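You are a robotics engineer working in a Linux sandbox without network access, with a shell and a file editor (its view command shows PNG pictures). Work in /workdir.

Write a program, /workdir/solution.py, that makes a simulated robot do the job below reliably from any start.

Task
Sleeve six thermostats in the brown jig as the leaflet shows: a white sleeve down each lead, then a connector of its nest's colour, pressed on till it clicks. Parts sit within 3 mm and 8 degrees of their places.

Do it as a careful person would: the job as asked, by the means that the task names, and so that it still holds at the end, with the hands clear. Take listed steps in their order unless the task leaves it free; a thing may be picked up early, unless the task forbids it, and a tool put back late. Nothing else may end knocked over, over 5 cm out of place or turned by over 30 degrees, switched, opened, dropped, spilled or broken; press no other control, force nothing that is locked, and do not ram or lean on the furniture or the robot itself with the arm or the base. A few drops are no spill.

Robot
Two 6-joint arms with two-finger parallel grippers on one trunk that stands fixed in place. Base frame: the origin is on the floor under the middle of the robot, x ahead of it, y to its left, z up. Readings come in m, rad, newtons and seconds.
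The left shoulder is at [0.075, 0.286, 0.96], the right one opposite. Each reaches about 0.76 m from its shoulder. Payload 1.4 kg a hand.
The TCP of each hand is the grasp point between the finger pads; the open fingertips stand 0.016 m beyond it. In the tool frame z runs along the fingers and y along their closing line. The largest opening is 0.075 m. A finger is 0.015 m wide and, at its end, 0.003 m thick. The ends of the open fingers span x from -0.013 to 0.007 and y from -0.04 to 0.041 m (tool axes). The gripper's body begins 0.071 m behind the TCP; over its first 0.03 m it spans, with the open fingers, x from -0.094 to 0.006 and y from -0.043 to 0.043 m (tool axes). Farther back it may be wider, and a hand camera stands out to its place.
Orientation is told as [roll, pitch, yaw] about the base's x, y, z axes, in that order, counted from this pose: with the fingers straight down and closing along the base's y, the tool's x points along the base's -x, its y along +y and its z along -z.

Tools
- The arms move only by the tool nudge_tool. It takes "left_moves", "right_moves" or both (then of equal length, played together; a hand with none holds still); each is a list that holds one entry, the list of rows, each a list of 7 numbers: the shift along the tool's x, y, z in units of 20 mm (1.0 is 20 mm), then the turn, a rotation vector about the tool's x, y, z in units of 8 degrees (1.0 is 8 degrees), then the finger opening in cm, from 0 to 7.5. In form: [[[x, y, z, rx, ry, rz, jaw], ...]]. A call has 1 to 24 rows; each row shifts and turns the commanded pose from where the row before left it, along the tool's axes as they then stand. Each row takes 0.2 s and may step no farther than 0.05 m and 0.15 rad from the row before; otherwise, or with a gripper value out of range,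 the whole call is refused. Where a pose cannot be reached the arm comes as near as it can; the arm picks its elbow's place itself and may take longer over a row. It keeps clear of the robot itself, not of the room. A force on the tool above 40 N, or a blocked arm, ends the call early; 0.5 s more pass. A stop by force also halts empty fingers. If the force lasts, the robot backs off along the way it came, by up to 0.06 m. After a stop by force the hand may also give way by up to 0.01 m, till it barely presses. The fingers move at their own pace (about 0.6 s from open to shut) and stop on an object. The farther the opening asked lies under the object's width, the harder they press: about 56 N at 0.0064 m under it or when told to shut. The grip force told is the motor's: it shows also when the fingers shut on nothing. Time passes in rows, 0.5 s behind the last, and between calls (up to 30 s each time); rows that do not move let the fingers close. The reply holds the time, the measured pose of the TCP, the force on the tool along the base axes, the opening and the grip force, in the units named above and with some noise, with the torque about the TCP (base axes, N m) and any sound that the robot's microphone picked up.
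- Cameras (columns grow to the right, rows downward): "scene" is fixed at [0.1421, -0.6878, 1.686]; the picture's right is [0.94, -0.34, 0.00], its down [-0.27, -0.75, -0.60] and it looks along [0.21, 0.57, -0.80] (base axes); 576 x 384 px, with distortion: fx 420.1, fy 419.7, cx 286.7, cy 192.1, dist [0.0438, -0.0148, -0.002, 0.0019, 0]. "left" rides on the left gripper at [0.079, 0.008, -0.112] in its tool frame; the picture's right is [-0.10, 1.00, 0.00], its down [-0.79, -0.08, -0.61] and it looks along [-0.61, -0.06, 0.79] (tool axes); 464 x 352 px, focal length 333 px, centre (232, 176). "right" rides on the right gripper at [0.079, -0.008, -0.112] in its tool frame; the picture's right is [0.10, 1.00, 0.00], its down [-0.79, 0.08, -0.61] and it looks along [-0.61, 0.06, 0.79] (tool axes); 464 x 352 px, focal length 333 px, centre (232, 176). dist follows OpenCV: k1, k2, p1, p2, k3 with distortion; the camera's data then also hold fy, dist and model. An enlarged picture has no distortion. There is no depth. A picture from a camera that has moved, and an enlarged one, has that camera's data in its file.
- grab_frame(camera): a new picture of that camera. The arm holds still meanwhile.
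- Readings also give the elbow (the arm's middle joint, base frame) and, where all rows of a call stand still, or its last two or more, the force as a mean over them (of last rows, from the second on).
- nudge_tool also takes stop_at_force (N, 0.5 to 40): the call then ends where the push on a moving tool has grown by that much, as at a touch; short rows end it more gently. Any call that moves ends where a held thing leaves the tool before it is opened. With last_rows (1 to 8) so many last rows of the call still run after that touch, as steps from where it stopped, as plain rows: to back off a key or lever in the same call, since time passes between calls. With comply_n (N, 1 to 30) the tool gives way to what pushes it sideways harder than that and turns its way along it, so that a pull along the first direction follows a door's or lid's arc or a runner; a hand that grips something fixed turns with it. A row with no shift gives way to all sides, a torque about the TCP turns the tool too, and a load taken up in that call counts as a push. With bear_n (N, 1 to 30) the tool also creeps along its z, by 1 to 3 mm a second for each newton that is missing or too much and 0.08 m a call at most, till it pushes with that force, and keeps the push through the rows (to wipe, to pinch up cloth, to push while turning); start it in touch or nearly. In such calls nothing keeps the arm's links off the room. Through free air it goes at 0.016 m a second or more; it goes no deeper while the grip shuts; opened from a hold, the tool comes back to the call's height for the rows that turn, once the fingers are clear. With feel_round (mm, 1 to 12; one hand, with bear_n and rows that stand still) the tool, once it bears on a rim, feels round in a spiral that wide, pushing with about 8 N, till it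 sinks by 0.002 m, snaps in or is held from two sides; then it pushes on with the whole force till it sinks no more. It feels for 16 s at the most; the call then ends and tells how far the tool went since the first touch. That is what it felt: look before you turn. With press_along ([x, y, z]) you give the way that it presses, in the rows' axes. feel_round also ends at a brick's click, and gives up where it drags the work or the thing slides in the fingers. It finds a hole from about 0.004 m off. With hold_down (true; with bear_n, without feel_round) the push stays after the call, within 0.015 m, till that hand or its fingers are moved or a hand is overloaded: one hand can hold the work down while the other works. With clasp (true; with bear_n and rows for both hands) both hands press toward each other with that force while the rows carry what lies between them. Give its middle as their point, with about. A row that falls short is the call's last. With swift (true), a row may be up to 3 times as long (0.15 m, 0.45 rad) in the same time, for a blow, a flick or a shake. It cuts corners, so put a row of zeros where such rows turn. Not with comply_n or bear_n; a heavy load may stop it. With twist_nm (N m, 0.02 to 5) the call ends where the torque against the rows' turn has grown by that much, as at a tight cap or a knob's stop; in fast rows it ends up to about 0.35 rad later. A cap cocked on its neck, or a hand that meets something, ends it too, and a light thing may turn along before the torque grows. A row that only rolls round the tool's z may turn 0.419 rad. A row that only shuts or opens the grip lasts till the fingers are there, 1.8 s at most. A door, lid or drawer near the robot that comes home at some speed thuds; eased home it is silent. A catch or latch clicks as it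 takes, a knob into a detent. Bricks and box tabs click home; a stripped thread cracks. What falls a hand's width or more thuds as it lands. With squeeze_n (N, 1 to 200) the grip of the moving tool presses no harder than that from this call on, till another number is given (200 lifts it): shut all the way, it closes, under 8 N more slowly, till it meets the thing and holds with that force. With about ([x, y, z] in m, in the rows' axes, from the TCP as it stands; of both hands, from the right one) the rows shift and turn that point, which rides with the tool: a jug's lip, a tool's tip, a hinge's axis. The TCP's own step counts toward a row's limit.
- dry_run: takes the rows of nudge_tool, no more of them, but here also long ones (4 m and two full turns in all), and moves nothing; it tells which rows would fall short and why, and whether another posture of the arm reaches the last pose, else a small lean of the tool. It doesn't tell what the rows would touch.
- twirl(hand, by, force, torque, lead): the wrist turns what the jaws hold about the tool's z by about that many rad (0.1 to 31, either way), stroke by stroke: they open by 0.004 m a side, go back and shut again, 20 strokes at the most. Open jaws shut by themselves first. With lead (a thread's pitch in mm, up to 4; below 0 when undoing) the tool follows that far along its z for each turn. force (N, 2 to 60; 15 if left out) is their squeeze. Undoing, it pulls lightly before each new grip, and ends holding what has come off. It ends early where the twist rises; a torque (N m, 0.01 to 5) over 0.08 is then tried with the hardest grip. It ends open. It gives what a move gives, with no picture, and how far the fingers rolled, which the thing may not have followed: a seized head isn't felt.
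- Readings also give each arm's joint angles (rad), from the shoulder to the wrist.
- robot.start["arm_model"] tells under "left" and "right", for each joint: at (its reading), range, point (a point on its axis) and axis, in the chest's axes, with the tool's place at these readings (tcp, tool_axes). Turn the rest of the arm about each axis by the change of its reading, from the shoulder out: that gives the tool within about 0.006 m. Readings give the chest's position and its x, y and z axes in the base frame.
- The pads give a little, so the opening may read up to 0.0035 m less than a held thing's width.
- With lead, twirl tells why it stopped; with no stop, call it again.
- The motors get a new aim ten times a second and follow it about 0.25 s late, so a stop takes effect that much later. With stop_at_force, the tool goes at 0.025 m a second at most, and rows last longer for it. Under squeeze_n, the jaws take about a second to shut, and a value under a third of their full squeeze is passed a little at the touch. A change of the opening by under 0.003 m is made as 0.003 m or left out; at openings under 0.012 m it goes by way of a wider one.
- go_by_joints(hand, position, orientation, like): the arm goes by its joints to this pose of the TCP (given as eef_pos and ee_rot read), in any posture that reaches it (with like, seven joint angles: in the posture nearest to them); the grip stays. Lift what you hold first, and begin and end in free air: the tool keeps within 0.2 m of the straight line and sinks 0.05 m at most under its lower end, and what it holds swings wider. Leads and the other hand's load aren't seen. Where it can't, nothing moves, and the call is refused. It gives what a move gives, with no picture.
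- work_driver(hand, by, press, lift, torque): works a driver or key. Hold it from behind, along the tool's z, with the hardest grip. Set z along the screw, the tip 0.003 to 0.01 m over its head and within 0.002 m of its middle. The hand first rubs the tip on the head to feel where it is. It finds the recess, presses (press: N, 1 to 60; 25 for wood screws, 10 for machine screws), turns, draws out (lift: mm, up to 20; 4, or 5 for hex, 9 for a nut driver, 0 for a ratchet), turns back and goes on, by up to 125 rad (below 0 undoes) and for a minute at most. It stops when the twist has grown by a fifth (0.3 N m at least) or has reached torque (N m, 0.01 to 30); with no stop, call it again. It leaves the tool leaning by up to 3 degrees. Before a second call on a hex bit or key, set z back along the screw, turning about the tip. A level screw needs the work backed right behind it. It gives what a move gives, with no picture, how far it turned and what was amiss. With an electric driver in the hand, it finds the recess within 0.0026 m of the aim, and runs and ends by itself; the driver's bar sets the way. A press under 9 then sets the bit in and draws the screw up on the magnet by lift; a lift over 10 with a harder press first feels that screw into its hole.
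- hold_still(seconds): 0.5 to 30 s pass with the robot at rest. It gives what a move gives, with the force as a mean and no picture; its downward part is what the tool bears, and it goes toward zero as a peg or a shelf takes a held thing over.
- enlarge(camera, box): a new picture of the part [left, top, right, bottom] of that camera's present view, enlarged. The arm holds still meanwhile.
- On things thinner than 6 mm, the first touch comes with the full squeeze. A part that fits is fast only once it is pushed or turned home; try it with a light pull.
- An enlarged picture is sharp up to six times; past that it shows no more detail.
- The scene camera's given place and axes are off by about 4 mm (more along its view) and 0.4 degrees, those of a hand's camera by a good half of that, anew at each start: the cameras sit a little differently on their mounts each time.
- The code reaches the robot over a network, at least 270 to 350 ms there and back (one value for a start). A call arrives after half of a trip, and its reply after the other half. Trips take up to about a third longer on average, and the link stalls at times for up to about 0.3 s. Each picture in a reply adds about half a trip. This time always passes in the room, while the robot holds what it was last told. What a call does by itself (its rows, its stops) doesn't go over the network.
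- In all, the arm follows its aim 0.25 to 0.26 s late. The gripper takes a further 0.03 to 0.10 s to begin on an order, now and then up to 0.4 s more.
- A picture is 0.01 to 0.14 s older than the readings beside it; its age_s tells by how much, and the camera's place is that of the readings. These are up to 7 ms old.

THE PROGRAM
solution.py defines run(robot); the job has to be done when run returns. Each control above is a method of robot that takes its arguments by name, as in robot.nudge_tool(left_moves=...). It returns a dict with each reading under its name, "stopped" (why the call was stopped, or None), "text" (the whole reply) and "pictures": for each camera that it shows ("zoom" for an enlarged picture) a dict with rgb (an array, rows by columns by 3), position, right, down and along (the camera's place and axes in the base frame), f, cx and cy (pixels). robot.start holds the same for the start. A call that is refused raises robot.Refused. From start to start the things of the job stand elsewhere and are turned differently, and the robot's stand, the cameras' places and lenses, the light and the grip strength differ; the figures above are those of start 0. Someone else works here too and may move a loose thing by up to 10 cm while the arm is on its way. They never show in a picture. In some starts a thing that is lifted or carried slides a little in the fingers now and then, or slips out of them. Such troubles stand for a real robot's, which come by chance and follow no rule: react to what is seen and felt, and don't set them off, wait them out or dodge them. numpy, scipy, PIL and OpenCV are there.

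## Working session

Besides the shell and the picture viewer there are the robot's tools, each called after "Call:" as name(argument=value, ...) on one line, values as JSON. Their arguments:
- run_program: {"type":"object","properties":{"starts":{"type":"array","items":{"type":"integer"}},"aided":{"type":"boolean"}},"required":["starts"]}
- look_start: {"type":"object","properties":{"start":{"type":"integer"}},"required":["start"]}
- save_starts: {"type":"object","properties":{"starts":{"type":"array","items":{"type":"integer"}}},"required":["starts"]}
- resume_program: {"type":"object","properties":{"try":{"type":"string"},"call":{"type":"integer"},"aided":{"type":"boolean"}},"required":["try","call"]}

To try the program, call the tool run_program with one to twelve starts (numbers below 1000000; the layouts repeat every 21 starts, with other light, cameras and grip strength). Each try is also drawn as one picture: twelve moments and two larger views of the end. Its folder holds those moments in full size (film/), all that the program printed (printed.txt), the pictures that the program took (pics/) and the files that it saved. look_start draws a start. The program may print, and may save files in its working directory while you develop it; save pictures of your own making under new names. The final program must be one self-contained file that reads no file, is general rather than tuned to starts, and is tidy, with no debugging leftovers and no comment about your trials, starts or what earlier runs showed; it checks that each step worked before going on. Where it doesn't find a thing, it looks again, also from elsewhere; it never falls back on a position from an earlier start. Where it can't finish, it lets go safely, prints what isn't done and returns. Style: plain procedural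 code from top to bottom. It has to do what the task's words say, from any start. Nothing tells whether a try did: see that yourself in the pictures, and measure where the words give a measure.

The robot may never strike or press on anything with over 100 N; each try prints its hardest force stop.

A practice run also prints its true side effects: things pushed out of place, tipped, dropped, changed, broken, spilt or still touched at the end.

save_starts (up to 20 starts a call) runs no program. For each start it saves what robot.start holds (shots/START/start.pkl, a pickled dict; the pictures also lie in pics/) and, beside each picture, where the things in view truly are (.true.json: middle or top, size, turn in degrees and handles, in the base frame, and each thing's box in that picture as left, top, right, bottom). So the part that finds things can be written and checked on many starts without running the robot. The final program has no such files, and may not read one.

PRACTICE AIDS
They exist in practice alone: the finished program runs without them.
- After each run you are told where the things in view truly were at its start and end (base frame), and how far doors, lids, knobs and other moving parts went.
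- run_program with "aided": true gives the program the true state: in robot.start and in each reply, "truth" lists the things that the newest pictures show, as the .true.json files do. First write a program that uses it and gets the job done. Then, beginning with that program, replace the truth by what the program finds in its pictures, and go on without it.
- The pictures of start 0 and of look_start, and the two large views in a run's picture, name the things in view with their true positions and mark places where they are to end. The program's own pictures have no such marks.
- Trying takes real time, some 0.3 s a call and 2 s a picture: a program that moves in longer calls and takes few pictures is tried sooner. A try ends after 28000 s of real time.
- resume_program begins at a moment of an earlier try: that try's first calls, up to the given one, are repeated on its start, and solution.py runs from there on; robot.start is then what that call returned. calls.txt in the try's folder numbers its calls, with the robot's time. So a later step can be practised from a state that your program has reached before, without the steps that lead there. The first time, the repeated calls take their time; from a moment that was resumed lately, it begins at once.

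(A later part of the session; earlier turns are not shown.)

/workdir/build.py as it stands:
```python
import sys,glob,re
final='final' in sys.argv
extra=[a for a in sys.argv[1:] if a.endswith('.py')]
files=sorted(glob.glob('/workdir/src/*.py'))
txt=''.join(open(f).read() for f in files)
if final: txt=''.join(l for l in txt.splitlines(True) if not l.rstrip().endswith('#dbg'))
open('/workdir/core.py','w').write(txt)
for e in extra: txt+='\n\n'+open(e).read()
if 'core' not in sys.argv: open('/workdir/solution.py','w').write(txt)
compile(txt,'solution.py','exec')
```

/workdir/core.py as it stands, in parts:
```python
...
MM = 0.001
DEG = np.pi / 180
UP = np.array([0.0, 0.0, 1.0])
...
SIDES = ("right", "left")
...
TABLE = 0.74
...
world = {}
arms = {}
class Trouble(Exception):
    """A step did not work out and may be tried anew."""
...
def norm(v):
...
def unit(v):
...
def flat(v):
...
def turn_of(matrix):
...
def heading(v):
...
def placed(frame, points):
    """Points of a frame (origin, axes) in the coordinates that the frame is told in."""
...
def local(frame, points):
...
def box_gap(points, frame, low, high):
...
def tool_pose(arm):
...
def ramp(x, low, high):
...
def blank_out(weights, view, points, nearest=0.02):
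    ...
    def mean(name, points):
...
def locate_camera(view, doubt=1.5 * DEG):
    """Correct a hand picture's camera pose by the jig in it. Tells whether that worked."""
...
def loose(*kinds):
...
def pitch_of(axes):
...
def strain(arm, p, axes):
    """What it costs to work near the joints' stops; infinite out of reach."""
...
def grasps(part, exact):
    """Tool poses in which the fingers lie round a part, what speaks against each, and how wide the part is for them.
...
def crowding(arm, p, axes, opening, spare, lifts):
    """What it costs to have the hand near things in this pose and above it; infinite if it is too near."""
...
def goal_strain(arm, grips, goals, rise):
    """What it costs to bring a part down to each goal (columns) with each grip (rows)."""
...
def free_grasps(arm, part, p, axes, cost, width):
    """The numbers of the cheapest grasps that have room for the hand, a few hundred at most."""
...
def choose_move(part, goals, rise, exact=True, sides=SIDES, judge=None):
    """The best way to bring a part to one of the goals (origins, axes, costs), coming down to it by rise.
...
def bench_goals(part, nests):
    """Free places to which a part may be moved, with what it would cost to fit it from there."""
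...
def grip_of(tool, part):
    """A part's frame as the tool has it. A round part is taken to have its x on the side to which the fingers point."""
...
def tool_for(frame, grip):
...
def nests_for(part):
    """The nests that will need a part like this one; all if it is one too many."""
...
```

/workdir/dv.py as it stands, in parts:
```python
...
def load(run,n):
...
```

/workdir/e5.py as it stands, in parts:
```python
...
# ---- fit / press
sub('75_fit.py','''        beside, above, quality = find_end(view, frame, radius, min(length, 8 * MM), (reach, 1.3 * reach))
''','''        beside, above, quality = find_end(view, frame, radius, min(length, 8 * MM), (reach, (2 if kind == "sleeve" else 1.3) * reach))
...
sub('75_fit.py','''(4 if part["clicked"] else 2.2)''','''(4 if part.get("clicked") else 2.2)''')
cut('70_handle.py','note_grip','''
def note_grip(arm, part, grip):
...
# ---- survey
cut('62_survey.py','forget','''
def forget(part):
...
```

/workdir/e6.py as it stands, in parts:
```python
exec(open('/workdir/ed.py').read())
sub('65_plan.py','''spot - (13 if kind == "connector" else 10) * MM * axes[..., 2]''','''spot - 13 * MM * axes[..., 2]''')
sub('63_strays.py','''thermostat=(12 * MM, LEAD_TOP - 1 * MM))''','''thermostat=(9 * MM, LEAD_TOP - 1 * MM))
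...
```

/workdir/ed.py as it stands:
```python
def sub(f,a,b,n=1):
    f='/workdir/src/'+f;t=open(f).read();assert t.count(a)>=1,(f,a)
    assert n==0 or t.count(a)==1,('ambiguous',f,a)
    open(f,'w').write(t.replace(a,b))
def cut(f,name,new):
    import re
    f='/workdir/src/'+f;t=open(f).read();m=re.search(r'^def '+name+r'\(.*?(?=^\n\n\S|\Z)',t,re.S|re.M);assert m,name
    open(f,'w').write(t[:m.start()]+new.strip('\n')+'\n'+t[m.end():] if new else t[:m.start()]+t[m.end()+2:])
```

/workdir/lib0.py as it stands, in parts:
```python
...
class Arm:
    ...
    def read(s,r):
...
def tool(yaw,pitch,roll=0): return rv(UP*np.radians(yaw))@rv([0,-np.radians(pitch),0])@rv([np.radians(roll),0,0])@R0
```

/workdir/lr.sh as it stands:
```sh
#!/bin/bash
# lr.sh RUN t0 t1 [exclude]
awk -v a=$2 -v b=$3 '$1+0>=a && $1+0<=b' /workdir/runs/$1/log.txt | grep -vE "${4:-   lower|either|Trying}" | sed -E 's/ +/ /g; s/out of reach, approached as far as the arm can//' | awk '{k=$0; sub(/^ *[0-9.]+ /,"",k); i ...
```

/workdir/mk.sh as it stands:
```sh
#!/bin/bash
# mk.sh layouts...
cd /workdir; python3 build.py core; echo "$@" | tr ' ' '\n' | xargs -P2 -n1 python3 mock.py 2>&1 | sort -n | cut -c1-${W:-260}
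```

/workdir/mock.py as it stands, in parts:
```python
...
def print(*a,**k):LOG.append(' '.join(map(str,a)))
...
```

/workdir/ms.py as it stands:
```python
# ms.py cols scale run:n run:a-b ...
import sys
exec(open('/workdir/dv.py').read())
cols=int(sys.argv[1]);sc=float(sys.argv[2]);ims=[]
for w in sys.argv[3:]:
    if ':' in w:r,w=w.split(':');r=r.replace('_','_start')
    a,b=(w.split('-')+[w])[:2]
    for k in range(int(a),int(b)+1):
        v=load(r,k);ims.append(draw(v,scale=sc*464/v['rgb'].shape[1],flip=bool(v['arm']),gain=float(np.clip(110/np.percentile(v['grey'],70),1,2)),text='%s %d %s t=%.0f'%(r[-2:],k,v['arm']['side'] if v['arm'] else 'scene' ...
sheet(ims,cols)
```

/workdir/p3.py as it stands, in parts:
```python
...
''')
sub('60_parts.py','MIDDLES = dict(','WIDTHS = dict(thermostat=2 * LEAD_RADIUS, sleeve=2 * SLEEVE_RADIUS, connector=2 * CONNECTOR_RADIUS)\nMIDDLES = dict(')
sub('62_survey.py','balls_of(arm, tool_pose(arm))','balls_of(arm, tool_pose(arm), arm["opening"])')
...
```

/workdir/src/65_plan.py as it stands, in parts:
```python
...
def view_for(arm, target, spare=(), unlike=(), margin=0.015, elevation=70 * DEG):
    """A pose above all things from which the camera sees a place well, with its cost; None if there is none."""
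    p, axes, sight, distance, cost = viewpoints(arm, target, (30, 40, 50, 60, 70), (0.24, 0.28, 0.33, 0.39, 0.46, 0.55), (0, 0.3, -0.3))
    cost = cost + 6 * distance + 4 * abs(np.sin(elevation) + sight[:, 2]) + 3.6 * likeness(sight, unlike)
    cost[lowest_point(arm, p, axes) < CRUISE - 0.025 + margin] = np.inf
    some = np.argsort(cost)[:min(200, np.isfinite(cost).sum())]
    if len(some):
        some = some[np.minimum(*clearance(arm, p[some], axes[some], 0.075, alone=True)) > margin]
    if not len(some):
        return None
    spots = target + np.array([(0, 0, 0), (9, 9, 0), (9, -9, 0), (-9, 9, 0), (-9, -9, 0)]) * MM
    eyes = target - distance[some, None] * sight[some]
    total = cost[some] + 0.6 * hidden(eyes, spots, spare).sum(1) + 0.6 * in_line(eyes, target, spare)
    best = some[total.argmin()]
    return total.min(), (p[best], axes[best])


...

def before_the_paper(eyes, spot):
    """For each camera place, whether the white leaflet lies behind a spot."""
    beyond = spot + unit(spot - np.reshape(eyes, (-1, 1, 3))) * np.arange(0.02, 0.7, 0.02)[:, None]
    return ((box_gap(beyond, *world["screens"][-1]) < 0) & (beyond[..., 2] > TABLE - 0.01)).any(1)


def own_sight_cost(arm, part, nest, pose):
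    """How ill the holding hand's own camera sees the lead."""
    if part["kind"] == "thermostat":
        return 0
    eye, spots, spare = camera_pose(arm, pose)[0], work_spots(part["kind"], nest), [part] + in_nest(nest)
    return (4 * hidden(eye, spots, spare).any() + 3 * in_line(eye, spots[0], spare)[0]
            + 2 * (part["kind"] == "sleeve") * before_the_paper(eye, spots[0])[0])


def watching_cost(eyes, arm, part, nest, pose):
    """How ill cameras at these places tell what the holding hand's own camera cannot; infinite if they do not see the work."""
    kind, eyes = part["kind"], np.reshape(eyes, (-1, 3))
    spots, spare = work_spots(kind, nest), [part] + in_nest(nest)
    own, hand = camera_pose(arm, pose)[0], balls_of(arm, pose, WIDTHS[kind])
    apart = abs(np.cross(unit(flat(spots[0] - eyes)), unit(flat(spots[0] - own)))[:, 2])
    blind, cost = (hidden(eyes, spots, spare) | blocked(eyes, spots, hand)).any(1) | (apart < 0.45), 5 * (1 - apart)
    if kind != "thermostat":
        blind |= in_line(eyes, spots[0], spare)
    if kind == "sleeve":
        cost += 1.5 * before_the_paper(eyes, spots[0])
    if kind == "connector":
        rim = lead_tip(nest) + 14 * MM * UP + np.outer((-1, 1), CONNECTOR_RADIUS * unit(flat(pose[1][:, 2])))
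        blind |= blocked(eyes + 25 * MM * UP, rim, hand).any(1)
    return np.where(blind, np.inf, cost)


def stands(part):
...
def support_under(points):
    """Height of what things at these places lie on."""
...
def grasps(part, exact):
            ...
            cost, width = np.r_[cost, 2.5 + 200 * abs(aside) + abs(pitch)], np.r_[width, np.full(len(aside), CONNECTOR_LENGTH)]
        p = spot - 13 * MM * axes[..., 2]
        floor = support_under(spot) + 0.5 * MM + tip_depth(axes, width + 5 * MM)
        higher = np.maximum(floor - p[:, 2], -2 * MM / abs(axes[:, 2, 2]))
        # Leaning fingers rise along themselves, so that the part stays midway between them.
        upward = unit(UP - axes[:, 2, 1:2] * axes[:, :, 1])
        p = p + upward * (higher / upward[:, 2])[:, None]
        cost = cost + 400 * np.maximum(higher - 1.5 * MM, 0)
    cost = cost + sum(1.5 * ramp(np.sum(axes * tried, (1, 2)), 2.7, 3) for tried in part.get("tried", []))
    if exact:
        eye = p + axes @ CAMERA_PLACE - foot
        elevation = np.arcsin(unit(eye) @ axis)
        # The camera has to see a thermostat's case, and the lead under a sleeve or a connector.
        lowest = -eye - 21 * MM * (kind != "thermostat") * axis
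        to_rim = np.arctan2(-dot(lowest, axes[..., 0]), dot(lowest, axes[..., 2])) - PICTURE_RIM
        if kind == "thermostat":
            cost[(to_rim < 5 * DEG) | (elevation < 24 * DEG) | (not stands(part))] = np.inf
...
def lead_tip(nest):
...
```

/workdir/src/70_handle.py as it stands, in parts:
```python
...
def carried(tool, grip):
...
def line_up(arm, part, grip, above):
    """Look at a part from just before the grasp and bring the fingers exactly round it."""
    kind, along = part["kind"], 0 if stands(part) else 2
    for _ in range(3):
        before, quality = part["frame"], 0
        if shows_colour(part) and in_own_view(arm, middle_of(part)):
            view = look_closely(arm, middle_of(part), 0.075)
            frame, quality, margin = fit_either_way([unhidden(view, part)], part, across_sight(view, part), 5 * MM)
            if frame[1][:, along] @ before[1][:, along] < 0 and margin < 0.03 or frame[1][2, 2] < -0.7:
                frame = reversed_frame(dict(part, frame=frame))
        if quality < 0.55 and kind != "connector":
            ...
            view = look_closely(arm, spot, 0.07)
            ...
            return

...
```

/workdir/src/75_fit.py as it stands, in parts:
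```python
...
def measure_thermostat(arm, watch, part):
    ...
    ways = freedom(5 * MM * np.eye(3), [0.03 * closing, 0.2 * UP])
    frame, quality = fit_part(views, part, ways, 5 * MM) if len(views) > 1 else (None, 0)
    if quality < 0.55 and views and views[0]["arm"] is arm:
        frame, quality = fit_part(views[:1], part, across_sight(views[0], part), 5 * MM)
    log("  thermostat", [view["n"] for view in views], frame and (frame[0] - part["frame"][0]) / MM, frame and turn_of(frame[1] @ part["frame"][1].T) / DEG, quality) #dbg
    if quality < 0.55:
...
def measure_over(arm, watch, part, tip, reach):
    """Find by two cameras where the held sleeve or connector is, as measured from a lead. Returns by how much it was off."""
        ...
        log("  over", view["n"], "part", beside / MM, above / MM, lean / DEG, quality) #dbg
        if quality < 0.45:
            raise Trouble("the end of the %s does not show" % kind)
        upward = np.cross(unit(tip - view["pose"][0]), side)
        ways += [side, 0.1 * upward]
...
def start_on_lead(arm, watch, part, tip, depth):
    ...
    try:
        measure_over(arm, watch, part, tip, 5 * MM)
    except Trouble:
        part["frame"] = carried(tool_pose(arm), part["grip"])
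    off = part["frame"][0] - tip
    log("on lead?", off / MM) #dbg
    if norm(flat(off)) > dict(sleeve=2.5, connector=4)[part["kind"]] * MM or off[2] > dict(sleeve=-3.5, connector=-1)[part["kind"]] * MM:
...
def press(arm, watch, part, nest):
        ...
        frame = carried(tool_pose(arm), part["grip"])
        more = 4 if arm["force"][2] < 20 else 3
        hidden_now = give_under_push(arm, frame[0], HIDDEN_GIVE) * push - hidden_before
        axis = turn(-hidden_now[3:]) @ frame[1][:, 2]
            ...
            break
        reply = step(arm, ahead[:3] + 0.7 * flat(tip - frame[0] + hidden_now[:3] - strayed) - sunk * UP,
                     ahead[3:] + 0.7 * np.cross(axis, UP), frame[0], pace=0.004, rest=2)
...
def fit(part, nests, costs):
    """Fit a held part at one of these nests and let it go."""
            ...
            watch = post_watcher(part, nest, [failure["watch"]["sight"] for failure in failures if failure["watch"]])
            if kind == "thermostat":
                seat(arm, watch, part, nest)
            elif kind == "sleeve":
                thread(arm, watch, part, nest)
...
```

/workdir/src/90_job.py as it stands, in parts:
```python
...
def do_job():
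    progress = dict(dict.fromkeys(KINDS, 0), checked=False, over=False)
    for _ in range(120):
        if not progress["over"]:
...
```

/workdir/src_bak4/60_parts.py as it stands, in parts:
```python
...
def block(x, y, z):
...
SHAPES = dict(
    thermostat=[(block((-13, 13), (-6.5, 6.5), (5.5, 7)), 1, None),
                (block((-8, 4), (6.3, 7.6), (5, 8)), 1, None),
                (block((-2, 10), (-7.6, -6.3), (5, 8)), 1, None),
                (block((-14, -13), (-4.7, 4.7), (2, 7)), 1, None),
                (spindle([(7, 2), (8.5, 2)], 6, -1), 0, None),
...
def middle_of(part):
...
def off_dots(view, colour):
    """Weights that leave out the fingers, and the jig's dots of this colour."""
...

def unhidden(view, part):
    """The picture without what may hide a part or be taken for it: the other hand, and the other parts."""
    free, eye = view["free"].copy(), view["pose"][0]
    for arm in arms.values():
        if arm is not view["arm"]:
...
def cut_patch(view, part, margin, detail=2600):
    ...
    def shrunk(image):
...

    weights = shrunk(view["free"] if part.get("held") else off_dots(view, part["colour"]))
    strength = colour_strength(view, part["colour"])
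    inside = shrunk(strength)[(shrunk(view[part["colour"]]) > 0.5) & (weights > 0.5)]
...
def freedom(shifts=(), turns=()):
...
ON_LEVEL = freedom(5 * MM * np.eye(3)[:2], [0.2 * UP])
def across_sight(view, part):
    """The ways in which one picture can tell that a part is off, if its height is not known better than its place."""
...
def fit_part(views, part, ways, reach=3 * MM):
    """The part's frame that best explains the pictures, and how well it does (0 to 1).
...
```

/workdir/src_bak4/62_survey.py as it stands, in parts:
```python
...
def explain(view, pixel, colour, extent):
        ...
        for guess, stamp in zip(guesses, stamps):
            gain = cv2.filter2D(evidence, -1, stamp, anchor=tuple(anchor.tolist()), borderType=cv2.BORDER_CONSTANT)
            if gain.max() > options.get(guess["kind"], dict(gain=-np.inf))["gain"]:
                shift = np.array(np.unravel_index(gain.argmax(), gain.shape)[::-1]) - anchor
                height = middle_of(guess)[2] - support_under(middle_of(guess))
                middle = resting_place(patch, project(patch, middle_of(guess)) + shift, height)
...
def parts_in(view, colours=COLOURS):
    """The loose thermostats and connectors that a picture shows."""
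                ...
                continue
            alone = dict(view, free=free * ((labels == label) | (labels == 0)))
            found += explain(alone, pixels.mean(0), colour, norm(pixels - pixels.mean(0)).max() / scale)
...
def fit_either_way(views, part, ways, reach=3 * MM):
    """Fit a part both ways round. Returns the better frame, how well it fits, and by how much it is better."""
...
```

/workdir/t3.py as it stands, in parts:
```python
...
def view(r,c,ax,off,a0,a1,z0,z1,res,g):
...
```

```bash
cd /workdir && cat > /tmp/e1.py <<'EOF'
exec(open('/workdir/ed.py').read())
# A occlusion by the supports
sub('60_parts.py','''def unhidden(view, part):
    """The picture without what may hide a part or be taken for it: the other hand, and the other parts."""
    free, eye = view["free"].copy(), view["pose"][0]
''','''def off_steps(view, point):
    """Weights that leave out the fingers, and the top of the jig or the holder if a point lies low behind it."""
    weights = view["free"].copy()
    nearer = point + np.outer((10, 20, 30), MM * unit(flat(view["pose"][0] - point)))
    for frame, low, high in world["supports"]:
        if point[2] < frame[0][2] - 3 * MM and np.any(support_under(nearer) == frame[0][2]):
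            x, y = (np.clip(local(frame, point)[i] / MM + np.array([-40, 40]), low[i] / MM - 1, high[i] / MM + 1) for i in (0, 1))
            blank_out(weights, view, placed(frame, block(x, y, (0,))))
    return weights


def unhidden(view, part):
    """The picture without what may hide a part or be taken for it: a step, the other hand, and the other parts."""
    free, eye = off_steps(view, middle_of(part)), view["pose"][0]
''')
sub('62_survey.py','alone = dict(view, free=free * ((labels == label) | (labels == 0)))','alone = dict(view, free=free * ((labels == label) | (labels == 0)) * np.maximum(off_steps(view, point), mask))')
sub('62_survey.py','''            gain = cv2.filter2D(evidence, -1, stamp, anchor=tuple(anchor.tolist()), borderType=cv2.BORDER_CONSTANT)
''','''            gain = cv2.filter2D(evidence, -1, stamp, anchor=tuple(anchor.tolist()), borderType=cv2.BORDER_CONSTANT)
            if guess["kind"] == "connector" and stands(guess):
                gain -= 0.1 * stamp.sum()
''')
sub('65_plan.py','''    eyes = target - distance[some, None] * sight[some]
    total =''','''    ends = [end for part in spare if part and part["kind"] == "connector" for end in placed(part["frame"], np.outer((0, 0, 24), MM * UP))]
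    spots, eyes = np.vstack([spots] + ends), target - distance[some, None] * sight[some]
    total =''')
sub('70_handle.py','if frame[1][:, along] @ before[1][:, along] < 0 and margin < 0.03 or frame[1][2, 2] < -0.7:','if frame[1][:, along] @ before[1][:, along] < 0 and (margin < 0.03 or quality < 0.8) or frame[1][2, 2] < -0.7:')
sub('65_plan.py','sum(1.5 * ramp(np.sum(axes * tried','sum(2.5 * ramp(np.sum(axes * tried')
# B thermostat in the hand
sub('75_fit.py','''    frame, quality = fit_part(views, part, ways, 5 * MM) if len(views) > 1 else (None, 0)
    if quality < 0.55 and views and views[0]["arm"] is arm:
        frame, quality = fit_part(views[:1], part, across_sight(views[0], part), 5 * MM)
''','''    frame, quality = fit_part(views, part, ways, 5 * MM) if len(views) > 1 else (None, 0)
    if quality < 0.7 and views:
        frame, quality = max((fit_part([view], part, across_sight(view, part), 5 * MM) for view in views), key=lambda fit: fit[1])
''')
sub('60_parts.py','''    weights = shrunk(view["free"] if part.get("held") else off_dots(view, part["colour"]))
''','''    weights = off_dots(view, part["colour"])
    if part.get("held"):
        behind = np.ones_like(weights)
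        blank_out(behind, view, placed(part["frame"], 1.1 * SHAPES[part["kind"]][0][0]))
        weights = np.maximum(weights, view["free"] * (1 - behind))
    weights = shrunk(weights)
''')
sub('65_plan.py','''        if kind == "thermostat":
            cost[(to_rim''','''        if kind == "thermostat":
            cost = cost + 1.5 * ramp(-elevation, -34 * DEG, -24 * DEG)
            cost[(to_rim''')
# C press
sub('75_fit.py','''        more = 4 if arm["force"][2] < 20 else 3
''','''        more = 1 if norm(flat(foot - tip)) > 3 * MM else 4 if arm["force"][2] < 20 else 3
''')
sub('75_fit.py','ahead[:3] + 0.7 * flat(tip - frame[0] + hidden_now[:3] - strayed)','ahead[:3] + flat(tip - frame[0] + hidden_now[:3] - strayed)')
# D measure_over
sub('75_fit.py','''        if quality < 0.45:
            raise Trouble("the end of the %s does not show" % kind)
''','''        if quality < (0.55 + 0.15 * ramp(abs(lean), 4 * DEG, 10 * DEG) if kind == "sleeve" else 0.5):
            raise Trouble("the end of the %s does not show" % kind)
''')
sub('75_fit.py','''    try:
        measure_over(arm, watch, part, tip, 5 * MM)
    except Trouble:
        part["frame"] = carried(tool_pose(arm), part["grip"])
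''','''    measure_over(arm, watch, part, tip, 5 * MM)
''')
cut('65_plan.py','before_the_paper','''def before_the_paper(eyes, nest):
    """For each camera place, how much of a sleeve that comes down over a nest has the white leaflet behind it (0 to 1)."""
    spots = lead_tip(nest) + np.array([0, 12, 28])[:, None, None] * MM * UP
    beyond = spots + unit(spots - np.reshape(eyes, (-1, 1, 1, 3))) * np.arange(0.02, 0.7, 0.02)[:, None]
    return ((box_gap(beyond, *world["screens"][-1]) < 5 * MM) & (beyond[..., 2] > TABLE - 0.02)).any(2).mean(1)
''')
sub('65_plan.py','+ 2 * (part["kind"] == "sleeve") * before_the_paper(eye, spots[0])[0])','+ 3 * (part["kind"] == "sleeve") * before_the_paper(eye, nest)[0])')
sub('65_plan.py','cost += 1.5 * before_the_paper(eyes, spots[0])','cost += 3 * before_the_paper(eyes, nest)')
EOF
python3 /tmp/e1.py && python3 build.py core && cat > /tmp/t.py <<'EOF'
exec(open('/workdir/dv.py').read())
def ld(run,n):
    v=load(run,n);return v
run='036_start1003'
for n in (28,33,301):
    v=ld(run,n);P=np.array([0.529,-0.182,0.7445])
    f=[p for p in parts_in(v,['red']) if norm(middle_of(p)-P)<0.03]
    for p in f:
        world['parts']=[q for q in world['parts'] if norm(middle_of(q)-P)>0.03]
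        fr,q,m=fit_either_way([unhidden(v,p)],p,ON_LEVEL);print(n,stands(p),middle_of(dict(p,frame=fr))*1000,heading(fr[1][:,2])/DEG,q,m)
for n in (31,299):
    v=ld(run,n);p=min(world['parts'],key=lambda q:norm(middle_of(q)-P))
    fr,q,m=fit_either_way([unhidden(v,p)],p,across_sight(v,p),5*MM);print(n,(fr[0]-p['frame'][0])/MM,q,m)
for run,ns in (('036_start1001',(103,105)),('036_start1002',(111,113,115,117,127)),('036_start1004',(124,126,130))):
    for n in ns:
        vs=[ld(run,n),ld(run,n+1)]
        for v in vs:locate_camera(v,1*DEG)
        part=[p for p in world['parts'] if p.get('held')][0];arm=arms[part['held']]
        vs=[unhidden(v,part) for v in vs];tool=tool_pose(arm);part['frame']=(placed(tool,part['grip'][0]),part['frame'][1])
        ways=freedom(5*MM*np.eye(3),[0.03*tool[1][:,1],0.2*UP])
        out=[fit_part(vs,part,ways,5*MM)]+[fit_part([v],part,across_sight(v,part),5*MM) for v in vs]
        print(run[-4:],n,*['| %s %s %.2f'%(((f[0]-part['frame'][0])/MM).round(1),(turn_of(f[1]@part['frame'][1].T)/DEG).round(),q) for f,q in out])
EOF
python3 /tmp/t.py | grep -v either
```

```text
28 False [ 519.19 -183.23  744.5 ] 7.94715113218122 0.963920953661366 0.17164467855106158
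33 False [ 520.74 -184.04  744.5 ] 7.399463582607788 0.987790528772076 0.17002146979999988
301 False [ 520.61 -181.93  744.5 ] 7.627379975883699 0.983040609541977 0.16444635014888442
31 [ 1.51 -1.5   0.79] 0.94333404985177 0.1730957312754141
299 [0.76 0.34 0.57] 0.9731852138324808 0.17514515553974608
1001 103 | [ 0.5  0.7 -1.1] [-7. -3. -2.] 0.34 | [ 9.8  4.8 -1.6] [  0.  -0. -55.] 0.41 | [-0.4  1.5 -0.9] [-0. -0.  7.] 0.87
1001 105 | [-1.9 -0.7 -1.2] [-7. -3.  8.] 0.36 | [ 9.5  5.3 -0.6] [  0.  -0. -53.] 0.35 | [-2.   1.1 -0.7] [-0.  0.  6.] 0.84
1002 111 | [-1.6  0.8  2.8] [ 2.  4. 12.] 0.60 | [ 0.9 -0.1  2.2] [-0.  0.  3.] 0.56 | [-1.  -1.1  1.9] [-0.  0. 14.] 0.76
1002 113 | [-0.1  0.1  1.2] [  1.   1. -10.] 0.67 | [-4.  -2.7 -5.8] [  0.  -0. -62.] 0.49 | [-0.  -0.6  0.9] [  0.  -0. -10.] 0.87
1002 115 | [-0.9 -0.4  0.3] [1. 1. 1.] 0.50 | [0.2 0.4 0.1] [-0.  0.  3.] 0.59 | [-0.8 -0.3  0.6] [-0.  0.  2.] 0.90
1002 117 | [-8.5  5.3  8.8] [6. 9. 0.] 0.62 | [ 1.6 -1.9  5.3] [-0.  0.  9.] 0.31 | [-7.6 -2.6  5. ] [-0.  0.  3.] 0.74
1002 127 | [-0.2 -0.7  0.4] [ 0.  0. -1.] 0.55 | [ 0.  -0.1  0.4] [-0.  0.  6.] 0.57 | [-0.3 -0.6  0.5] [ 0. -0. -1.] 0.87
1004 124 | [-0.8 -0.1  0.1] [1. 1. 1.] 0.83 | [-0.1 -0.2 -0.1] [-0.  0.  1.] 0.81 | [-0.6 -0.2  0.4] [-0.  0.  2.] 0.87
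1004 126 | [ 1.8 -0.8 -0.3] [-0. -1.  4.] 0.82 | [0.2 0.1 0.2] [-0. -0.  2.] 0.80 | [ 1.7 -0.2  0.1] [-0. -0.  4.] 0.86
1004 130 | [-2.6  0.8  0.4] [3. 5. 0.] 0.59 | [-0.1 -0.2 -0. ] [-0. -0. -1.] 0.44 | [-1.9 -0.2  0.4] [0. 0. 2.] 0.84
```

```bash
cd /workdir && sed -i 's/for _ in range(120):/for _ in range(200):/' src/90_job.py && ./mk.sh 1 6 15 19 && python3 build.py x0.py x1.py x6.py
```

```text
1 nests 333333 t 1566 cpu 91 aside 6 reach 0 amiss 0 {}
6 nests 333333 t 1428 cpu 72 aside 4 reach 0 amiss 0 {}
15 nests 333333 t 1572 cpu 80 aside 5 reach 0 amiss 0 {}
19 nests 333333 t 1617 cpu 93 aside 6 reach 0 amiss 0 {}
```

Call:
run_program(starts=[0,7,10,14,17])

```text
start 0: the program ran to its end; ended at 2731 s after 1535 calls; force stops 0; side effects: none; picture: runs/037_start0/film.png
truly, at the start (base frame, m): stiff-lead thermostat middle [0.552, -0.102, 0.787], turned 48.0 degrees; short sleeve middle [0.537, -0.213, 0.777], turned -90.0 degrees; stiff-lead thermostat middle [0.636, 0.177, 0.787], turned -151.0 degrees; short sleeve middle [0.537, -0.255, 0.777], turned -90.0 degrees; stiff-lead thermostat middle [0.387, -0.083, 0.787], turned -96.0 degrees; short sleeve middle [0.537, -0.297, 0.777], turned -90.0 degrees; stiff-lead thermostat middle [0.323, 0.098, 0.787], turned -108.0 degrees; short sleeve middle [0.581, -0.213, 0.777], turned -90.0 degrees; stiff-lead thermostat middle [0.283, 0.157, 0.787], turned 101.0 degrees; short sleeve middle [0.581, -0.255, 0.777], turned -90.0 degrees; stiff-lead thermostat middle [0.387, 0.212, 0.787], turned 1.0 degrees; short sleeve middle [0.581, -0.297, 0.777], turned -90.0 degrees; red connector middle [0.637, -0.335, 0.745], turned 13.0 degrees; blue connector middle [0.629, -0.055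, 0.745], turned 39.0 degrees; yellow connector middle [0.362, 0.027, 0.745], turned 59.0 degrees; blue connector middle [0.556, -0.348, 0.745], turned -8.0 degrees
truly, at the end (base frame, m): stiff-lead thermostat middle [0.484, -0.072, 0.796], turned -90.0 degrees; short sleeve middle [0.484, -0.073, 0.791], turned -51.0 degrees; stiff-lead thermostat middle [0.486, 0.025, 0.796], turned -90.0 degrees; short sleeve middle [0.484, -0.119, 0.791], turned -59.0 degrees; stiff-lead thermostat middle [0.485, -0.12, 0.796], turned -90.0 degrees; short sleeve middle [0.486, 0.121, 0.791], turned -63.0 degrees; stiff-lead thermostat middle [0.383, 0.076, 0.749], turned -109.0 degrees; short sleeve middle [0.265, 0.02, 0.742], turned 0.0 degrees; stiff-lead thermostat middle [0.486, 0.121, 0.796], turned -90.0 degrees; short sleeve middle [0.485, 0.025, 0.791], turned -49.0 degrees; stiff-lead thermostat middle [0.486, 0.072, 0.796], turned -90.0 degrees; short sleeve middle [0.486, 0.071, 0.791], turned -53.0 degrees; red connector middle [0.484, -0.072, 0.845], turned 149.0 degrees; blue connector middle [0.485, 0.072, 0.845], turned 59.0 degrees; yellow connector middle [0.486, 0.025, 0.845], turned 120.0 degrees; blue connector middle [0.556, -0.348, 0.745], turned -8.0 degrees
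cpu 302 nests [3, 3, 3, 0, 3, 3] good 15 troubles 9 lost 5 amiss 0 clock 2731 aside 6

start 7: the program ran to its end; ended at 3424 s after 1905 calls; force stops 0; side effects: none; picture: runs/037_start7/film.png
truly, at the start (base frame, m): stiff-lead thermostat middle [0.29, -0.164, 0.787], turned 11.0 degrees; short sleeve middle [0.264, -0.495, 0.777], turned -135.0 degrees; stiff-lead thermostat middle [0.537, -0.147, 0.787], turned 94.0 degrees; short sleeve middle [0.235, -0.525, 0.777], turned -135.0 degrees; stiff-lead thermostat middle [0.456, -0.055, 0.787], turned 6.0 degrees; short sleeve middle [0.205, -0.554, 0.777], turned -135.0 degrees; stiff-lead thermostat middle [0.583, -0.271, 0.787], turned 112.0 degrees; short sleeve middle [0.296, -0.526, 0.777], turned -135.0 degrees; stiff-lead thermostat middle [0.64, -0.006, 0.787], turned 114.0 degrees; short sleeve middle [0.266, -0.556, 0.777], turned -135.0 degrees; stiff-lead thermostat middle [0.516, 0.013, 0.787], turned 106.0 degrees; short sleeve middle [0.236, -0.585, 0.777], turned -135.0 degrees; red connector middle [0.434, -0.234, 0.759], turned -176.0 degrees; blue connector middle [0.19, -0.577, 0.745], turned -44.0 degrees; yellow connector middle [0.389, -0.37, 0.745], turned -105.0 degrees; blue connector middle [0.219, -0.298, 0.745], turned 141.0 degrees
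truly, at the end (base frame, m): stiff-lead thermostat middle [0.231, -0.3, 0.749], turned -119.0 degrees; short sleeve middle [0.462, -0.223, 0.791], turned -62.0 degrees; stiff-lead thermostat middle [0.463, -0.223, 0.796], turned -135.0 degrees; short sleeve middle [0.395, -0.292, 0.791], turned -107.0 degrees; stiff-lead thermostat middle [0.361, -0.325, 0.796], turned -135.0 degrees; short sleeve middle [0.429, -0.256, 0.791], turned -68.0 degrees; stiff-lead thermostat middle [0.395, -0.291, 0.796], turned -135.0 degrees; short sleeve middle [0.343, -0.481, 0.773], turned -112.0 degrees; stiff-lead thermostat middle [0.328, -0.359, 0.796], turned -135.0 degrees; short sleeve middle [0.361, -0.324, 0.791], turned -150.0 degrees; stiff-lead thermostat middle [0.429, -0.257, 0.796], turned -135.0 degrees; short sleeve middle [0.328, -0.359, 0.791], turned -160.0 degrees; red connector middle [0.463, -0.222, 0.845], turned 166.0 degrees; yellow connector middle [0.442, -0.347, 0.745], turned -136.0 degrees; blue connector middle [0.429, -0.257, 0.845], turned -30.0 degrees; red connector middle [0.328, -0.358, 0.845], turned 119.0 degrees
cpu 344 nests [3, 3, 3, 2, 3, 0] good 14 troubles 15 lost 5 amiss 1 clock 3424 aside 6

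start 10: the program ran to its end; ended at 2734 s after 1562 calls; force stops 0; side effects: none; picture: runs/037_start10/film.png
truly, at the start (base frame, m): stiff-lead thermostat middle [0.6, 0.101, 0.787], turned 14.0 degrees; stiff-lead thermostat middle [0.375, 0.089, 0.787], turned 25.0 degrees; stiff-lead thermostat middle [0.638, 0.157, 0.787], turned 66.0 degrees; stiff-lead thermostat middle [0.498, 0.419, 0.787], turned 83.0 degrees; stiff-lead thermostat middle [0.547, 0.161, 0.787], turned 85.0 degrees; stiff-lead thermostat middle [0.54, 0.349, 0.787], turned 155.0 degrees; red connector middle [0.413, -0.034, 0.745], turned -118.0 degrees; blue connector middle [0.369, 0.15, 0.745], turned 59.0 degrees; yellow connector middle [0.432, -0.076, 0.745], turned -24.0 degrees; blue connector middle [0.395, -0.197, 0.745], turned -126.0 degrees; red connector middle [0.595, -0.06, 0.745], turned -151.0 degrees; yellow connector middle [0.519, -0.048, 0.745], turned 73.0 degrees; ceramic spacer middle [0.455, 0.516, 0.767], turned -90.0 degrees; red stop ring middle [0.503, 0.516, 0.766], turned -90.0 degrees; ceramic spacer middle [0.455, 0.56, 0.767], turned -90.0 degrees; adjusting spindle middle [0.551, 0.516, 0.768], turned -90.0 degrees
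truly, at the end (base frame, m): stiff-lead thermostat middle [0.485, 0.169, 0.796], turned -90.0 degrees; short sleeve middle [0.485, -0.022, 0.791], turned -30.0 degrees; stiff-lead thermostat middle [0.486, 0.074, 0.796], turned -90.0 degrees; short sleeve middle [0.485, -0.069, 0.791], turned -42.0 degrees; stiff-lead thermostat middle [0.485, 0.026, 0.796], turned -90.0 degrees; stiff-lead thermostat middle [0.486, -0.069, 0.796], turned -90.0 degrees; short sleeve middle [0.485, 0.122, 0.791], turned -90.0 degrees; stiff-lead thermostat middle [0.485, 0.122, 0.796], turned -90.0 degrees; short sleeve middle [0.484, 0.026, 0.791], turned -47.0 degrees; stiff-lead thermostat middle [0.486, -0.023, 0.796], turned -90.0 degrees; short sleeve middle [0.486, 0.074, 0.791], turned -57.0 degrees; red connector middle [0.486, -0.022, 0.845], turned 149.0 degrees; blue connector middle [0.485, 0.122, 0.845], turned 111.0 degrees; yellow connector middle [0.485, 0.074, 0.845], turned 149.0 degrees; blue connector middle [0.484, 0.026, 0.845], turned 151.0 degrees; yellow connector middle [0.485, -0.07, 0.845], turned -30.0 degrees
cpu 260 nests [3, 3, 3, 3, 3, 3] good 18 troubles 10 lost 5 amiss 2 clock 2734 aside 4

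start 14: the program ran to its end; ended at 2714 s after 1604 calls; force stops 0; side effects: none; picture: runs/037_start14/film.png
truly, at the start (base frame, m): stiff-lead thermostat middle [0.578, -0.1, 0.787], turned -34.0 degrees; short sleeve middle [0.537, -0.263, 0.777], turned -90.0 degrees; stiff-lead thermostat middle [0.615, -0.008, 0.787], turned 172.0 degrees; short sleeve middle [0.537, -0.305, 0.777], turned -90.0 degrees; stiff-lead thermostat middle [0.35, 0.064, 0.787], turned -9.0 degrees; short sleeve middle [0.537, -0.347, 0.777], turned -90.0 degrees; stiff-lead thermostat middle [0.633, 0.115, 0.787], turned 166.0 degrees; short sleeve middle [0.581, -0.263, 0.777], turned -90.0 degrees; stiff-lead thermostat middle [0.395, 0.249, 0.787], turned 60.0 degrees; short sleeve middle [0.581, -0.305, 0.777], turned -90.0 degrees; stiff-lead thermostat middle [0.543, 0.173, 0.787], turned 176.0 degrees; short sleeve middle [0.581, -0.347, 0.777], turned -90.0 degrees; red connector middle [0.441, -0.235, 0.745], turned 178.0 degrees; blue connector middle [0.642, -0.111, 0.745], turned -59.0 degrees; yellow connector middle [0.624, -0.134, 0.745], turned -3.0 degrees; blue connector middle [0.535, -0.029, 0.745], turned 57.0 degrees
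truly, at the end (base frame, m): stiff-lead thermostat middle [0.485, -0.026, 0.796], turned -90.0 degrees; short sleeve middle [0.484, -0.122, 0.791], turned -152.0 degrees; stiff-lead thermostat middle [0.486, -0.073, 0.796], turned -90.0 degrees; short sleeve middle [0.485, -0.073, 0.791], turned -14.0 degrees; stiff-lead thermostat middle [0.485, 0.071, 0.796], turned -90.0 degrees; short sleeve middle [0.485, 0.071, 0.791], turned -124.0 degrees; stiff-lead thermostat middle [0.484, -0.121, 0.796], turned -90.0 degrees; short sleeve middle [0.485, 0.022, 0.791], turned -145.0 degrees; stiff-lead thermostat middle [0.485, 0.021, 0.796], turned -90.0 degrees; short sleeve middle [0.486, -0.171, 0.791], turned -105.0 degrees; stiff-lead thermostat middle [0.486, -0.17, 0.796], turned -90.0 degrees; short sleeve middle [0.485, -0.026, 0.791], turned -132.0 degrees; red connector middle [0.485, 0.07, 0.845], turned -173.0 degrees; blue connector middle [0.485, 0.021, 0.845], turned 119.0 degrees; yellow connector middle [0.485, -0.026, 0.845], turned 148.0 degrees; blue connector middle [0.485, -0.073, 0.845], turned -154.0 degrees
cpu 252 nests [3, 3, 3, 3, 3, 3] good 18 troubles 9 lost 5 amiss 2 clock 2714 aside 7

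start 17: the program ran to its end; ended at 2499 s after 1442 calls; force stops 1, the hardest at 43 N; side effects: none; picture: runs/037_start17/film.png
truly, at the start (base frame, m): stiff-lead thermostat middle [0.452, -0.355, 0.787], turned -80.0 degrees; short sleeve middle [0.3, -0.46, 0.777], turned -135.0 degrees; stiff-lead thermostat middle [0.725, -0.207, 0.787], turned -111.0 degrees; short sleeve middle [0.27, -0.489, 0.777], turned -135.0 degrees; stiff-lead thermostat middle [0.354, -0.1, 0.787], turned 120.0 degrees; short sleeve middle [0.24, -0.519, 0.777], turned -135.0 degrees; stiff-lead thermostat middle [0.603, -0.139, 0.787], turned 138.0 degrees; short sleeve middle [0.331, -0.491, 0.777], turned -135.0 degrees; stiff-lead thermostat middle [0.486, -0.026, 0.787], turned -86.0 degrees; short sleeve middle [0.301, -0.52, 0.777], turned -135.0 degrees; stiff-lead thermostat middle [0.549, -0.056, 0.787], turned 155.0 degrees; short sleeve middle [0.271, -0.55, 0.777], turned -135.0 degrees; red connector middle [0.316, -0.278, 0.745], turned 17.0 degrees; blue connector middle [0.215, -0.579, 0.745], turned -77.0 degrees; yellow connector middle [0.524, -0.34, 0.745], turned -2.0 degrees; blue connector middle [0.353, -0.265, 0.745], turned -41.0 degrees
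truly, at the end (base frame, m): stiff-lead thermostat middle [0.464, -0.221, 0.796], turned -135.0 degrees; short sleeve middle [0.499, -0.188, 0.791], turned -44.0 degrees; stiff-lead thermostat middle [0.499, -0.187, 0.796], turned -135.0 degrees; short sleeve middle [0.364, -0.324, 0.791], turned -134.0 degrees; stiff-lead thermostat middle [0.329, -0.357, 0.796], turned -135.0 degrees; short sleeve middle [0.464, -0.221, 0.791], turned 6.0 degrees; stiff-lead thermostat middle [0.431, -0.255, 0.796], turned -136.0 degrees; short sleeve middle [0.33, -0.491, 0.777], turned -126.0 degrees; stiff-lead thermostat middle [0.363, -0.324, 0.796], turned -135.0 degrees; short sleeve middle [0.431, -0.255, 0.791], turned -151.0 degrees; stiff-lead thermostat middle [0.397, -0.289, 0.796], turned -137.0 degrees; short sleeve middle [0.329, -0.356, 0.791], turned -102.0 degrees; red connector middle [0.499, -0.187, 0.845], turned 169.0 degrees; blue connector middle [0.215, -0.579, 0.745], turned -77.0 degrees; yellow connector middle [0.431, -0.255, 0.845], turned 131.0 degrees; blue connector middle [0.464, -0.221, 0.845], turned 76.0 degrees
cpu 261 nests [3, 3, 3, 1, 3, 3] good 16 troubles 9 lost 6 amiss 0 clock 2499 aside 6
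```

```bash
cd /workdir && ev(){ grep -E "TROUBLE|DROPPED|SEARCH|STRAY|LOST|ASIDE|AMISS|STOPPED|examined rod|gone|CHECK|Not done" runs/$1/log.txt | sed -E 's/ +/ /g; s/array//; s/\.[0-9]+//g' | cut -c1-105; }; ev 037_start0 | head -42; echo; ev 037_start17 | tail -n +5 | head -40
```

```text
 81 CHECKPOINT thermostat
 123 ASIDE connector None
 204 ASIDE connector [ 371 -162 747 ]
 261 ASIDE connector [292 -67 747 ]
 413 ASIDE connector [ 301 -162 747 ]
 487 DROPPED ON PURPOSE thermostat [433 -11 876]
 487 TROUBLE: dropped
 487 LOST thermostat [433 -11 876]
 492 SEARCH thermostat
 499 gone connector blue [ 535 -305 764 ]
 688 TROUBLE in fit: the thermostat did not go into its nest
 767 DROPPED ON PURPOSE thermostat [324 103 857]
 767 TROUBLE: dropped
 767 LOST thermostat [324 103 857]
 771 SEARCH thermostat
 801 STRAY [351 99 745. 428 72 745. ] ('thermostat', ([347., 95., 749., 426., 68., 749.]))
 811 examined rod thermostat [349 96 749. 428 68 749. ]
 919 TROUBLE in fit: the thermostat did not go into its nest
 977 TROUBLE: a thermostat does not show where it should
1069 SEARCH thermostat
1161 gone connector blue [ 532 -303 764 ]
1212 SEARCH thermostat
1278 gone connector blue [ 532 -303 764 ]
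1329 SEARCH thermostat
1395 gone connector blue [ 532 -303 764 ]
1447 CHECKPOINT sleeve
1552 DROPPED ON PURPOSE sleeve [ 586 -205 876]
1552 TROUBLE: dropped
1552 LOST sleeve [ 586 -205 876]
1557 SEARCH sleeve
1588 STRAY [ 577. -198 765. 509 -195 765. ] ('sleeve', ([ 510., -193., 762., 576., -196., 762.]))
1600 examined rod sleeve [ 511 -195 762 577 -198 762 ]
1612 examined rod sleeve [ 509 -192 762 575 -195 762 ]
1639 ASIDE sleeve [266 -5 745 ]
1855 DROPPED ON PURPOSE sleeve [ 539 -290 875]
1855 TROUBLE: dropped
1855 LOST sleeve [ 539 -290 875]
1860 SEARCH sleeve
1886 STRAY [ 482 -281 765. 546 -302 765. ] ('sleeve', ([ 483., -283., 762., 546., -304., 762.]))
1894 examined rod sleeve [ 484 -280 762 547 -300 762 ]
2059 CHECKPOINT connector
2075 TROUBLE: the connector is not between the fingers

 263 ASIDE connector [ 395 -436 747 ]
 396 DROPPED ON PURPOSE thermostat [ 601 -141 879]
 396 TROUBLE: dropped
 396 LOST thermostat [ 601 -141 879]
 400 SEARCH thermostat
 421 STRAY [ 613 -220 745. 596 -123 745. ] None
 619 DROPPED ON PURPOSE thermostat [ 350 -104 874]
 619 TROUBLE: dropped
 619 LOST thermostat [ 350 -104 874]
 623 SEARCH thermostat
 647 STRAY [ 258 -228 745. 286 -157 745. ] ('thermostat', ([ 290., -146., 749., 260., -224., 749.]))
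 656 examined rod thermostat [ 290 -146 749. 259 -224 749. ]
 666 examined rod thermostat [ 292 -147 749. 261 -225 749. ]
 689 ASIDE thermostat [394 21 740. ]
 717 gone thermostat yellow [394 21 747. ]
 717 TROUBLE: a thermostat is no longer where it was
 747 STOPPED right stopped in row 9 (right hand): the held thing left the tool; the commanded pose is now
 747 TROUBLE in fit: a part slipped out of the right hand
 747 TROUBLE: a part slipped out of the right hand
 747 LOST over its nest thermostat [ 328 -361 770]
 899 CHECKPOINT sleeve
1018 DROPPED ON PURPOSE sleeve [ 329 -495 875]
1018 TROUBLE: dropped
1018 LOST sleeve [ 329 -495 875]
1023 SEARCH sleeve
1043 STRAY [ 311 -599 745. 328 -487 765. ] None
1049 STRAY [ 325 -493 765. 347 -522 745. ] None
1063 STRAY [ 342 -355 759. 321 -377 759. ] None
1087 STRAY [ 513 -421 745. 547 -391 745. ] None
1112 STRAY [ 395 -291 759. 509 -177 759. ] None
1361 DROPPED ON PURPOSE sleeve [ 309 -487 879]
1361 TROUBLE: dropped
1361 LOST sleeve [ 309 -487 879]
1439 SEARCH sleeve
1467 STRAY [ 288 -558 765. 311 -489 765. ] ('sleeve', ([ 290., -556., 762., 310., -493., 762.]))
1470 STRAY [ 311 -599 745. 328 -487 765. ] None
1502 STRAY [ 330 -484 765. 318 -562 745. ] None
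1563 STRAY [ 456 -241 759. 477 -220 759. ] None
1604 examined rod sleeve [ 290 -556 762 310 -493 762 ]
1619 STOPPED right stopped in row 4 (right hand): the force on the tool passed its limit at 43 N (the rea
```

```bash
cd /workdir && W=140 N=22 ./lr.sh 037_start0 801 812; W=140 N=30 ./lr.sh 037_start0 950 1075 "lower|either|verify|line up|thermostat \["; grep -n "ASIDE connector None" -B8 -A3 runs/037_start0/log.txt | cut -c1-140 | grep -v lower
```

```text
 801.7 streaks 126 1
 801.7 rod thermostat [344.98 97.22 751.09 426.25 68.84 750.82] [10.13 -2.08 3.19 6.62 2.2 1.6 15.15]
 801.7 rod thermostat [387.85 82.89 752.6 377.39 87.05 758.12] [115.59 71.46 3.19 6.62 2.2 1.6 168.55]
 801.7 cases [0.36 1.23]
 801.7 STRAY [351.71 99.04 745. 428.9 72.35 745. ] ('thermostat', array([347., 95., 749., 426., 68., 749.]))
 805.3 streaks 128 1
 811.9 streaks 130 1
 811.9 rod thermostat [389.24 82.14 751.82 379.84 85.7 762.65] [117.7 69.22 0.44 2.01 1.8 2.4 166.89]
 811.9 rod thermostat [427.74 68.48 751.47 345.25 97.4 752.08] [ 9.01 -3.42 0.44 2.01 1.8 2.4 13.16]
 811.9 cases [0.45 1.33]
 811.9 examined rod thermostat [349.76 96.68 749. 428.97 68.74 749. ]
 950.3 seated? [0.66 0.61 0.65] [-0.01 0.06 0.87]
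 967.7 VERIFIED thermostat 0 [np.True_]
 977.6 TROUBLE: a thermostat does not show where it should
 991.4 examined thermostat yellow [431.84 -13.05 747. ] -96.58 1.0 0.9
1008.2 examined thermostat yellow [431.57 -13.32 747. ] -96.71 1.0 0.91
1008.2 TAKE thermostat yellow right cost 0.08 pitch 25.0 grip [ 0. 0. 32.] 22.4
1023.0 shut thermostat 1.0
1025.4 held 156 [-0.05 0.47 0.39] 0.88
1025.4 FIT thermostat 5 0.0 25.04
1059.6 seated? [0.57 0.34 0.95] [ 0.24 -0.28 -0.43]
1069.8 VERIFIED thermostat 5 [np.True_]
1069.8 SEARCH thermostat
24- 116.4   touch [-1.04  0.15  1.68]
25- 121.3 shut connector 7.7
26- 123.7   held 28 [-3.01 -7.13 -0.69] 0.64
27: 123.7 ASIDE connector None
```

```bash
cd /workdir && W=140 N=30 ./lr.sh 037_start0 967 978;  python3 ms.py 4 0.6 037_0:126 128 130 27 28 148-150
```

```text
 967.7 verify thermostat 148 [0.9 0.45 0. ] 0.38 0.91 None
 967.7 VERIFIED thermostat 0 [np.True_]
 977.6 TROUBLE: a thermostat does not show where it should
```

View /workdir/pics/a.png

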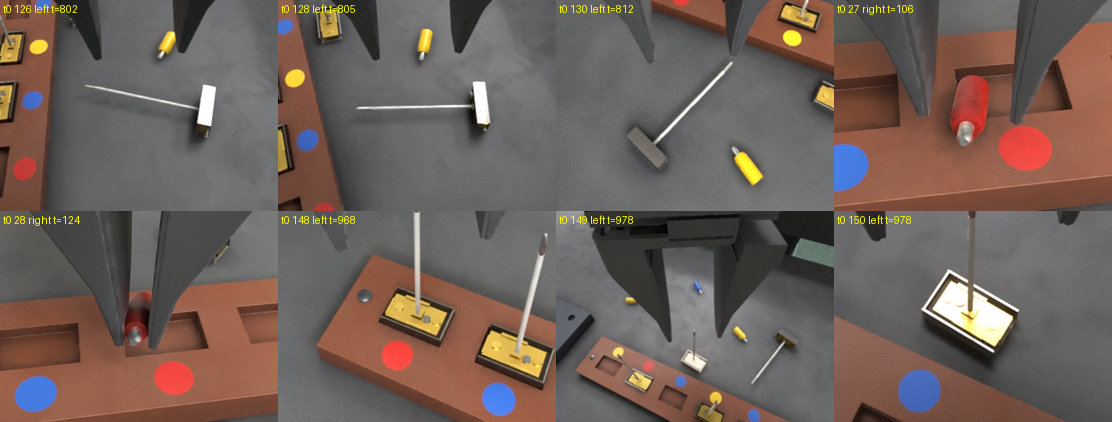

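```bash
cd /workdir && cat > /tmp/t.py <<'EOF'
exec(open('/workdir/dv.py').read())
def state(run,n):
    w,a=pickle.load(open(f'/workdir/runs/{run}/end.pkl','rb'));arms.update(a);load(run,n)
state('037_start0',131)
for p in loose('thermostat'):print(middle_of(p)*1000,stands(p),p.get('fails'),p['frame'][1].round(2).tolist())
part=[p for p in loose('thermostat') if not stands(p)][0]
p,axes,cost,width=grasps(part,False)
goals=bench_goals(part,nests_for(part));print(len(goals[2]),np.sort(goals[2])[:5])
grips=grip_of((p,axes),part)
for side in SIDES:
    a=arms[side];st=cost+strain(a,p,axes)+strain(a,p+0.025*UP,axes)
    some=free_grasps(a,part,p,axes,st,width)
    g=goal_strain(a,(grips[0][some],grips[1][some]),goals,0.02)
    print(side,len(p),np.isfinite(st).sum(),len(some),np.isfinite(g).sum(),np.isfinite(g).any(1).sum())
    tot=st[some,None]+g;o=np.argsort(tot.ravel())
    import collections;C=collections.Counter()
    for k in o[:1500:5]:
        i,j=np.unravel_index(k,tot.shape);i=some[i]
        c1=crowding(dict(a,load=None),p[i],axes[i],width[i]+0.011,[part],(2,6,25,55,90))
        there=tool_for((goals[0][j],goals[1][j]),(grips[0][i],grips[1][i]))
        c2=crowding(dict(a,load=None),*there,0.016,[part],(2,6,30,60,90))
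        C[(round(local(part['frame'],p[i])[2]*100),round(pitch_of(there[1])/DEG/15)*15,bool(np.isfinite(c1)),bool(np.isfinite(c2)))]+=1
    print(C.most_common(12))
m=choose_move(part,goals,0.02,False);print(m and m['cost'])
EOF
python3 /tmp/t.py
```

```text
[286.09 164.31 747.  ] True 1 [[-0.26, -0.97, 0.0], [0.97, -0.26, 0.0], [0.0, 0.0, 1.0]]
[432.1  -12.73 747.  ] True 1 [[0.0, -1.0, 0.0], [1.0, 0.0, 0.0], [0.0, 0.0, 1.0]]
[347.87  97.34 749.  ] False 1 [[0.33, 0.0, 0.94], [0.94, 0.0, -0.33], [-0.0, 1.0, 0.0]]
720 [0.15 0.15 0.15 0.15 0.15]
right 450 203 113 732 35
[((5, -105, True, False), 134), ((3, 90, True, False), 49), ((4, 90, True, False), 30), ((5, 90, True, False), 19), ((3, 105, True, False), 16), ((7, 90, True, False), 13), ((7, 105, True, False), 9), ((6, -75, True, False), 7), ((7, -90, True, False), 7), ((5, 120, True, False), 5), ((4, -75, True, False), 5), ((5, 105, True, False), 2)]
left 450 164 66 382 26
[((3, 90, True, False), 173), ((4, 90, True, False), 92), ((5, 90, True, False), 13), ((7, 90, True, False), 7), ((4, 150, True, False), 6), ((3, 105, True, False), 5), ((7, 105, True, False), 3), ((3, 120, True, False), 1)]
None
```

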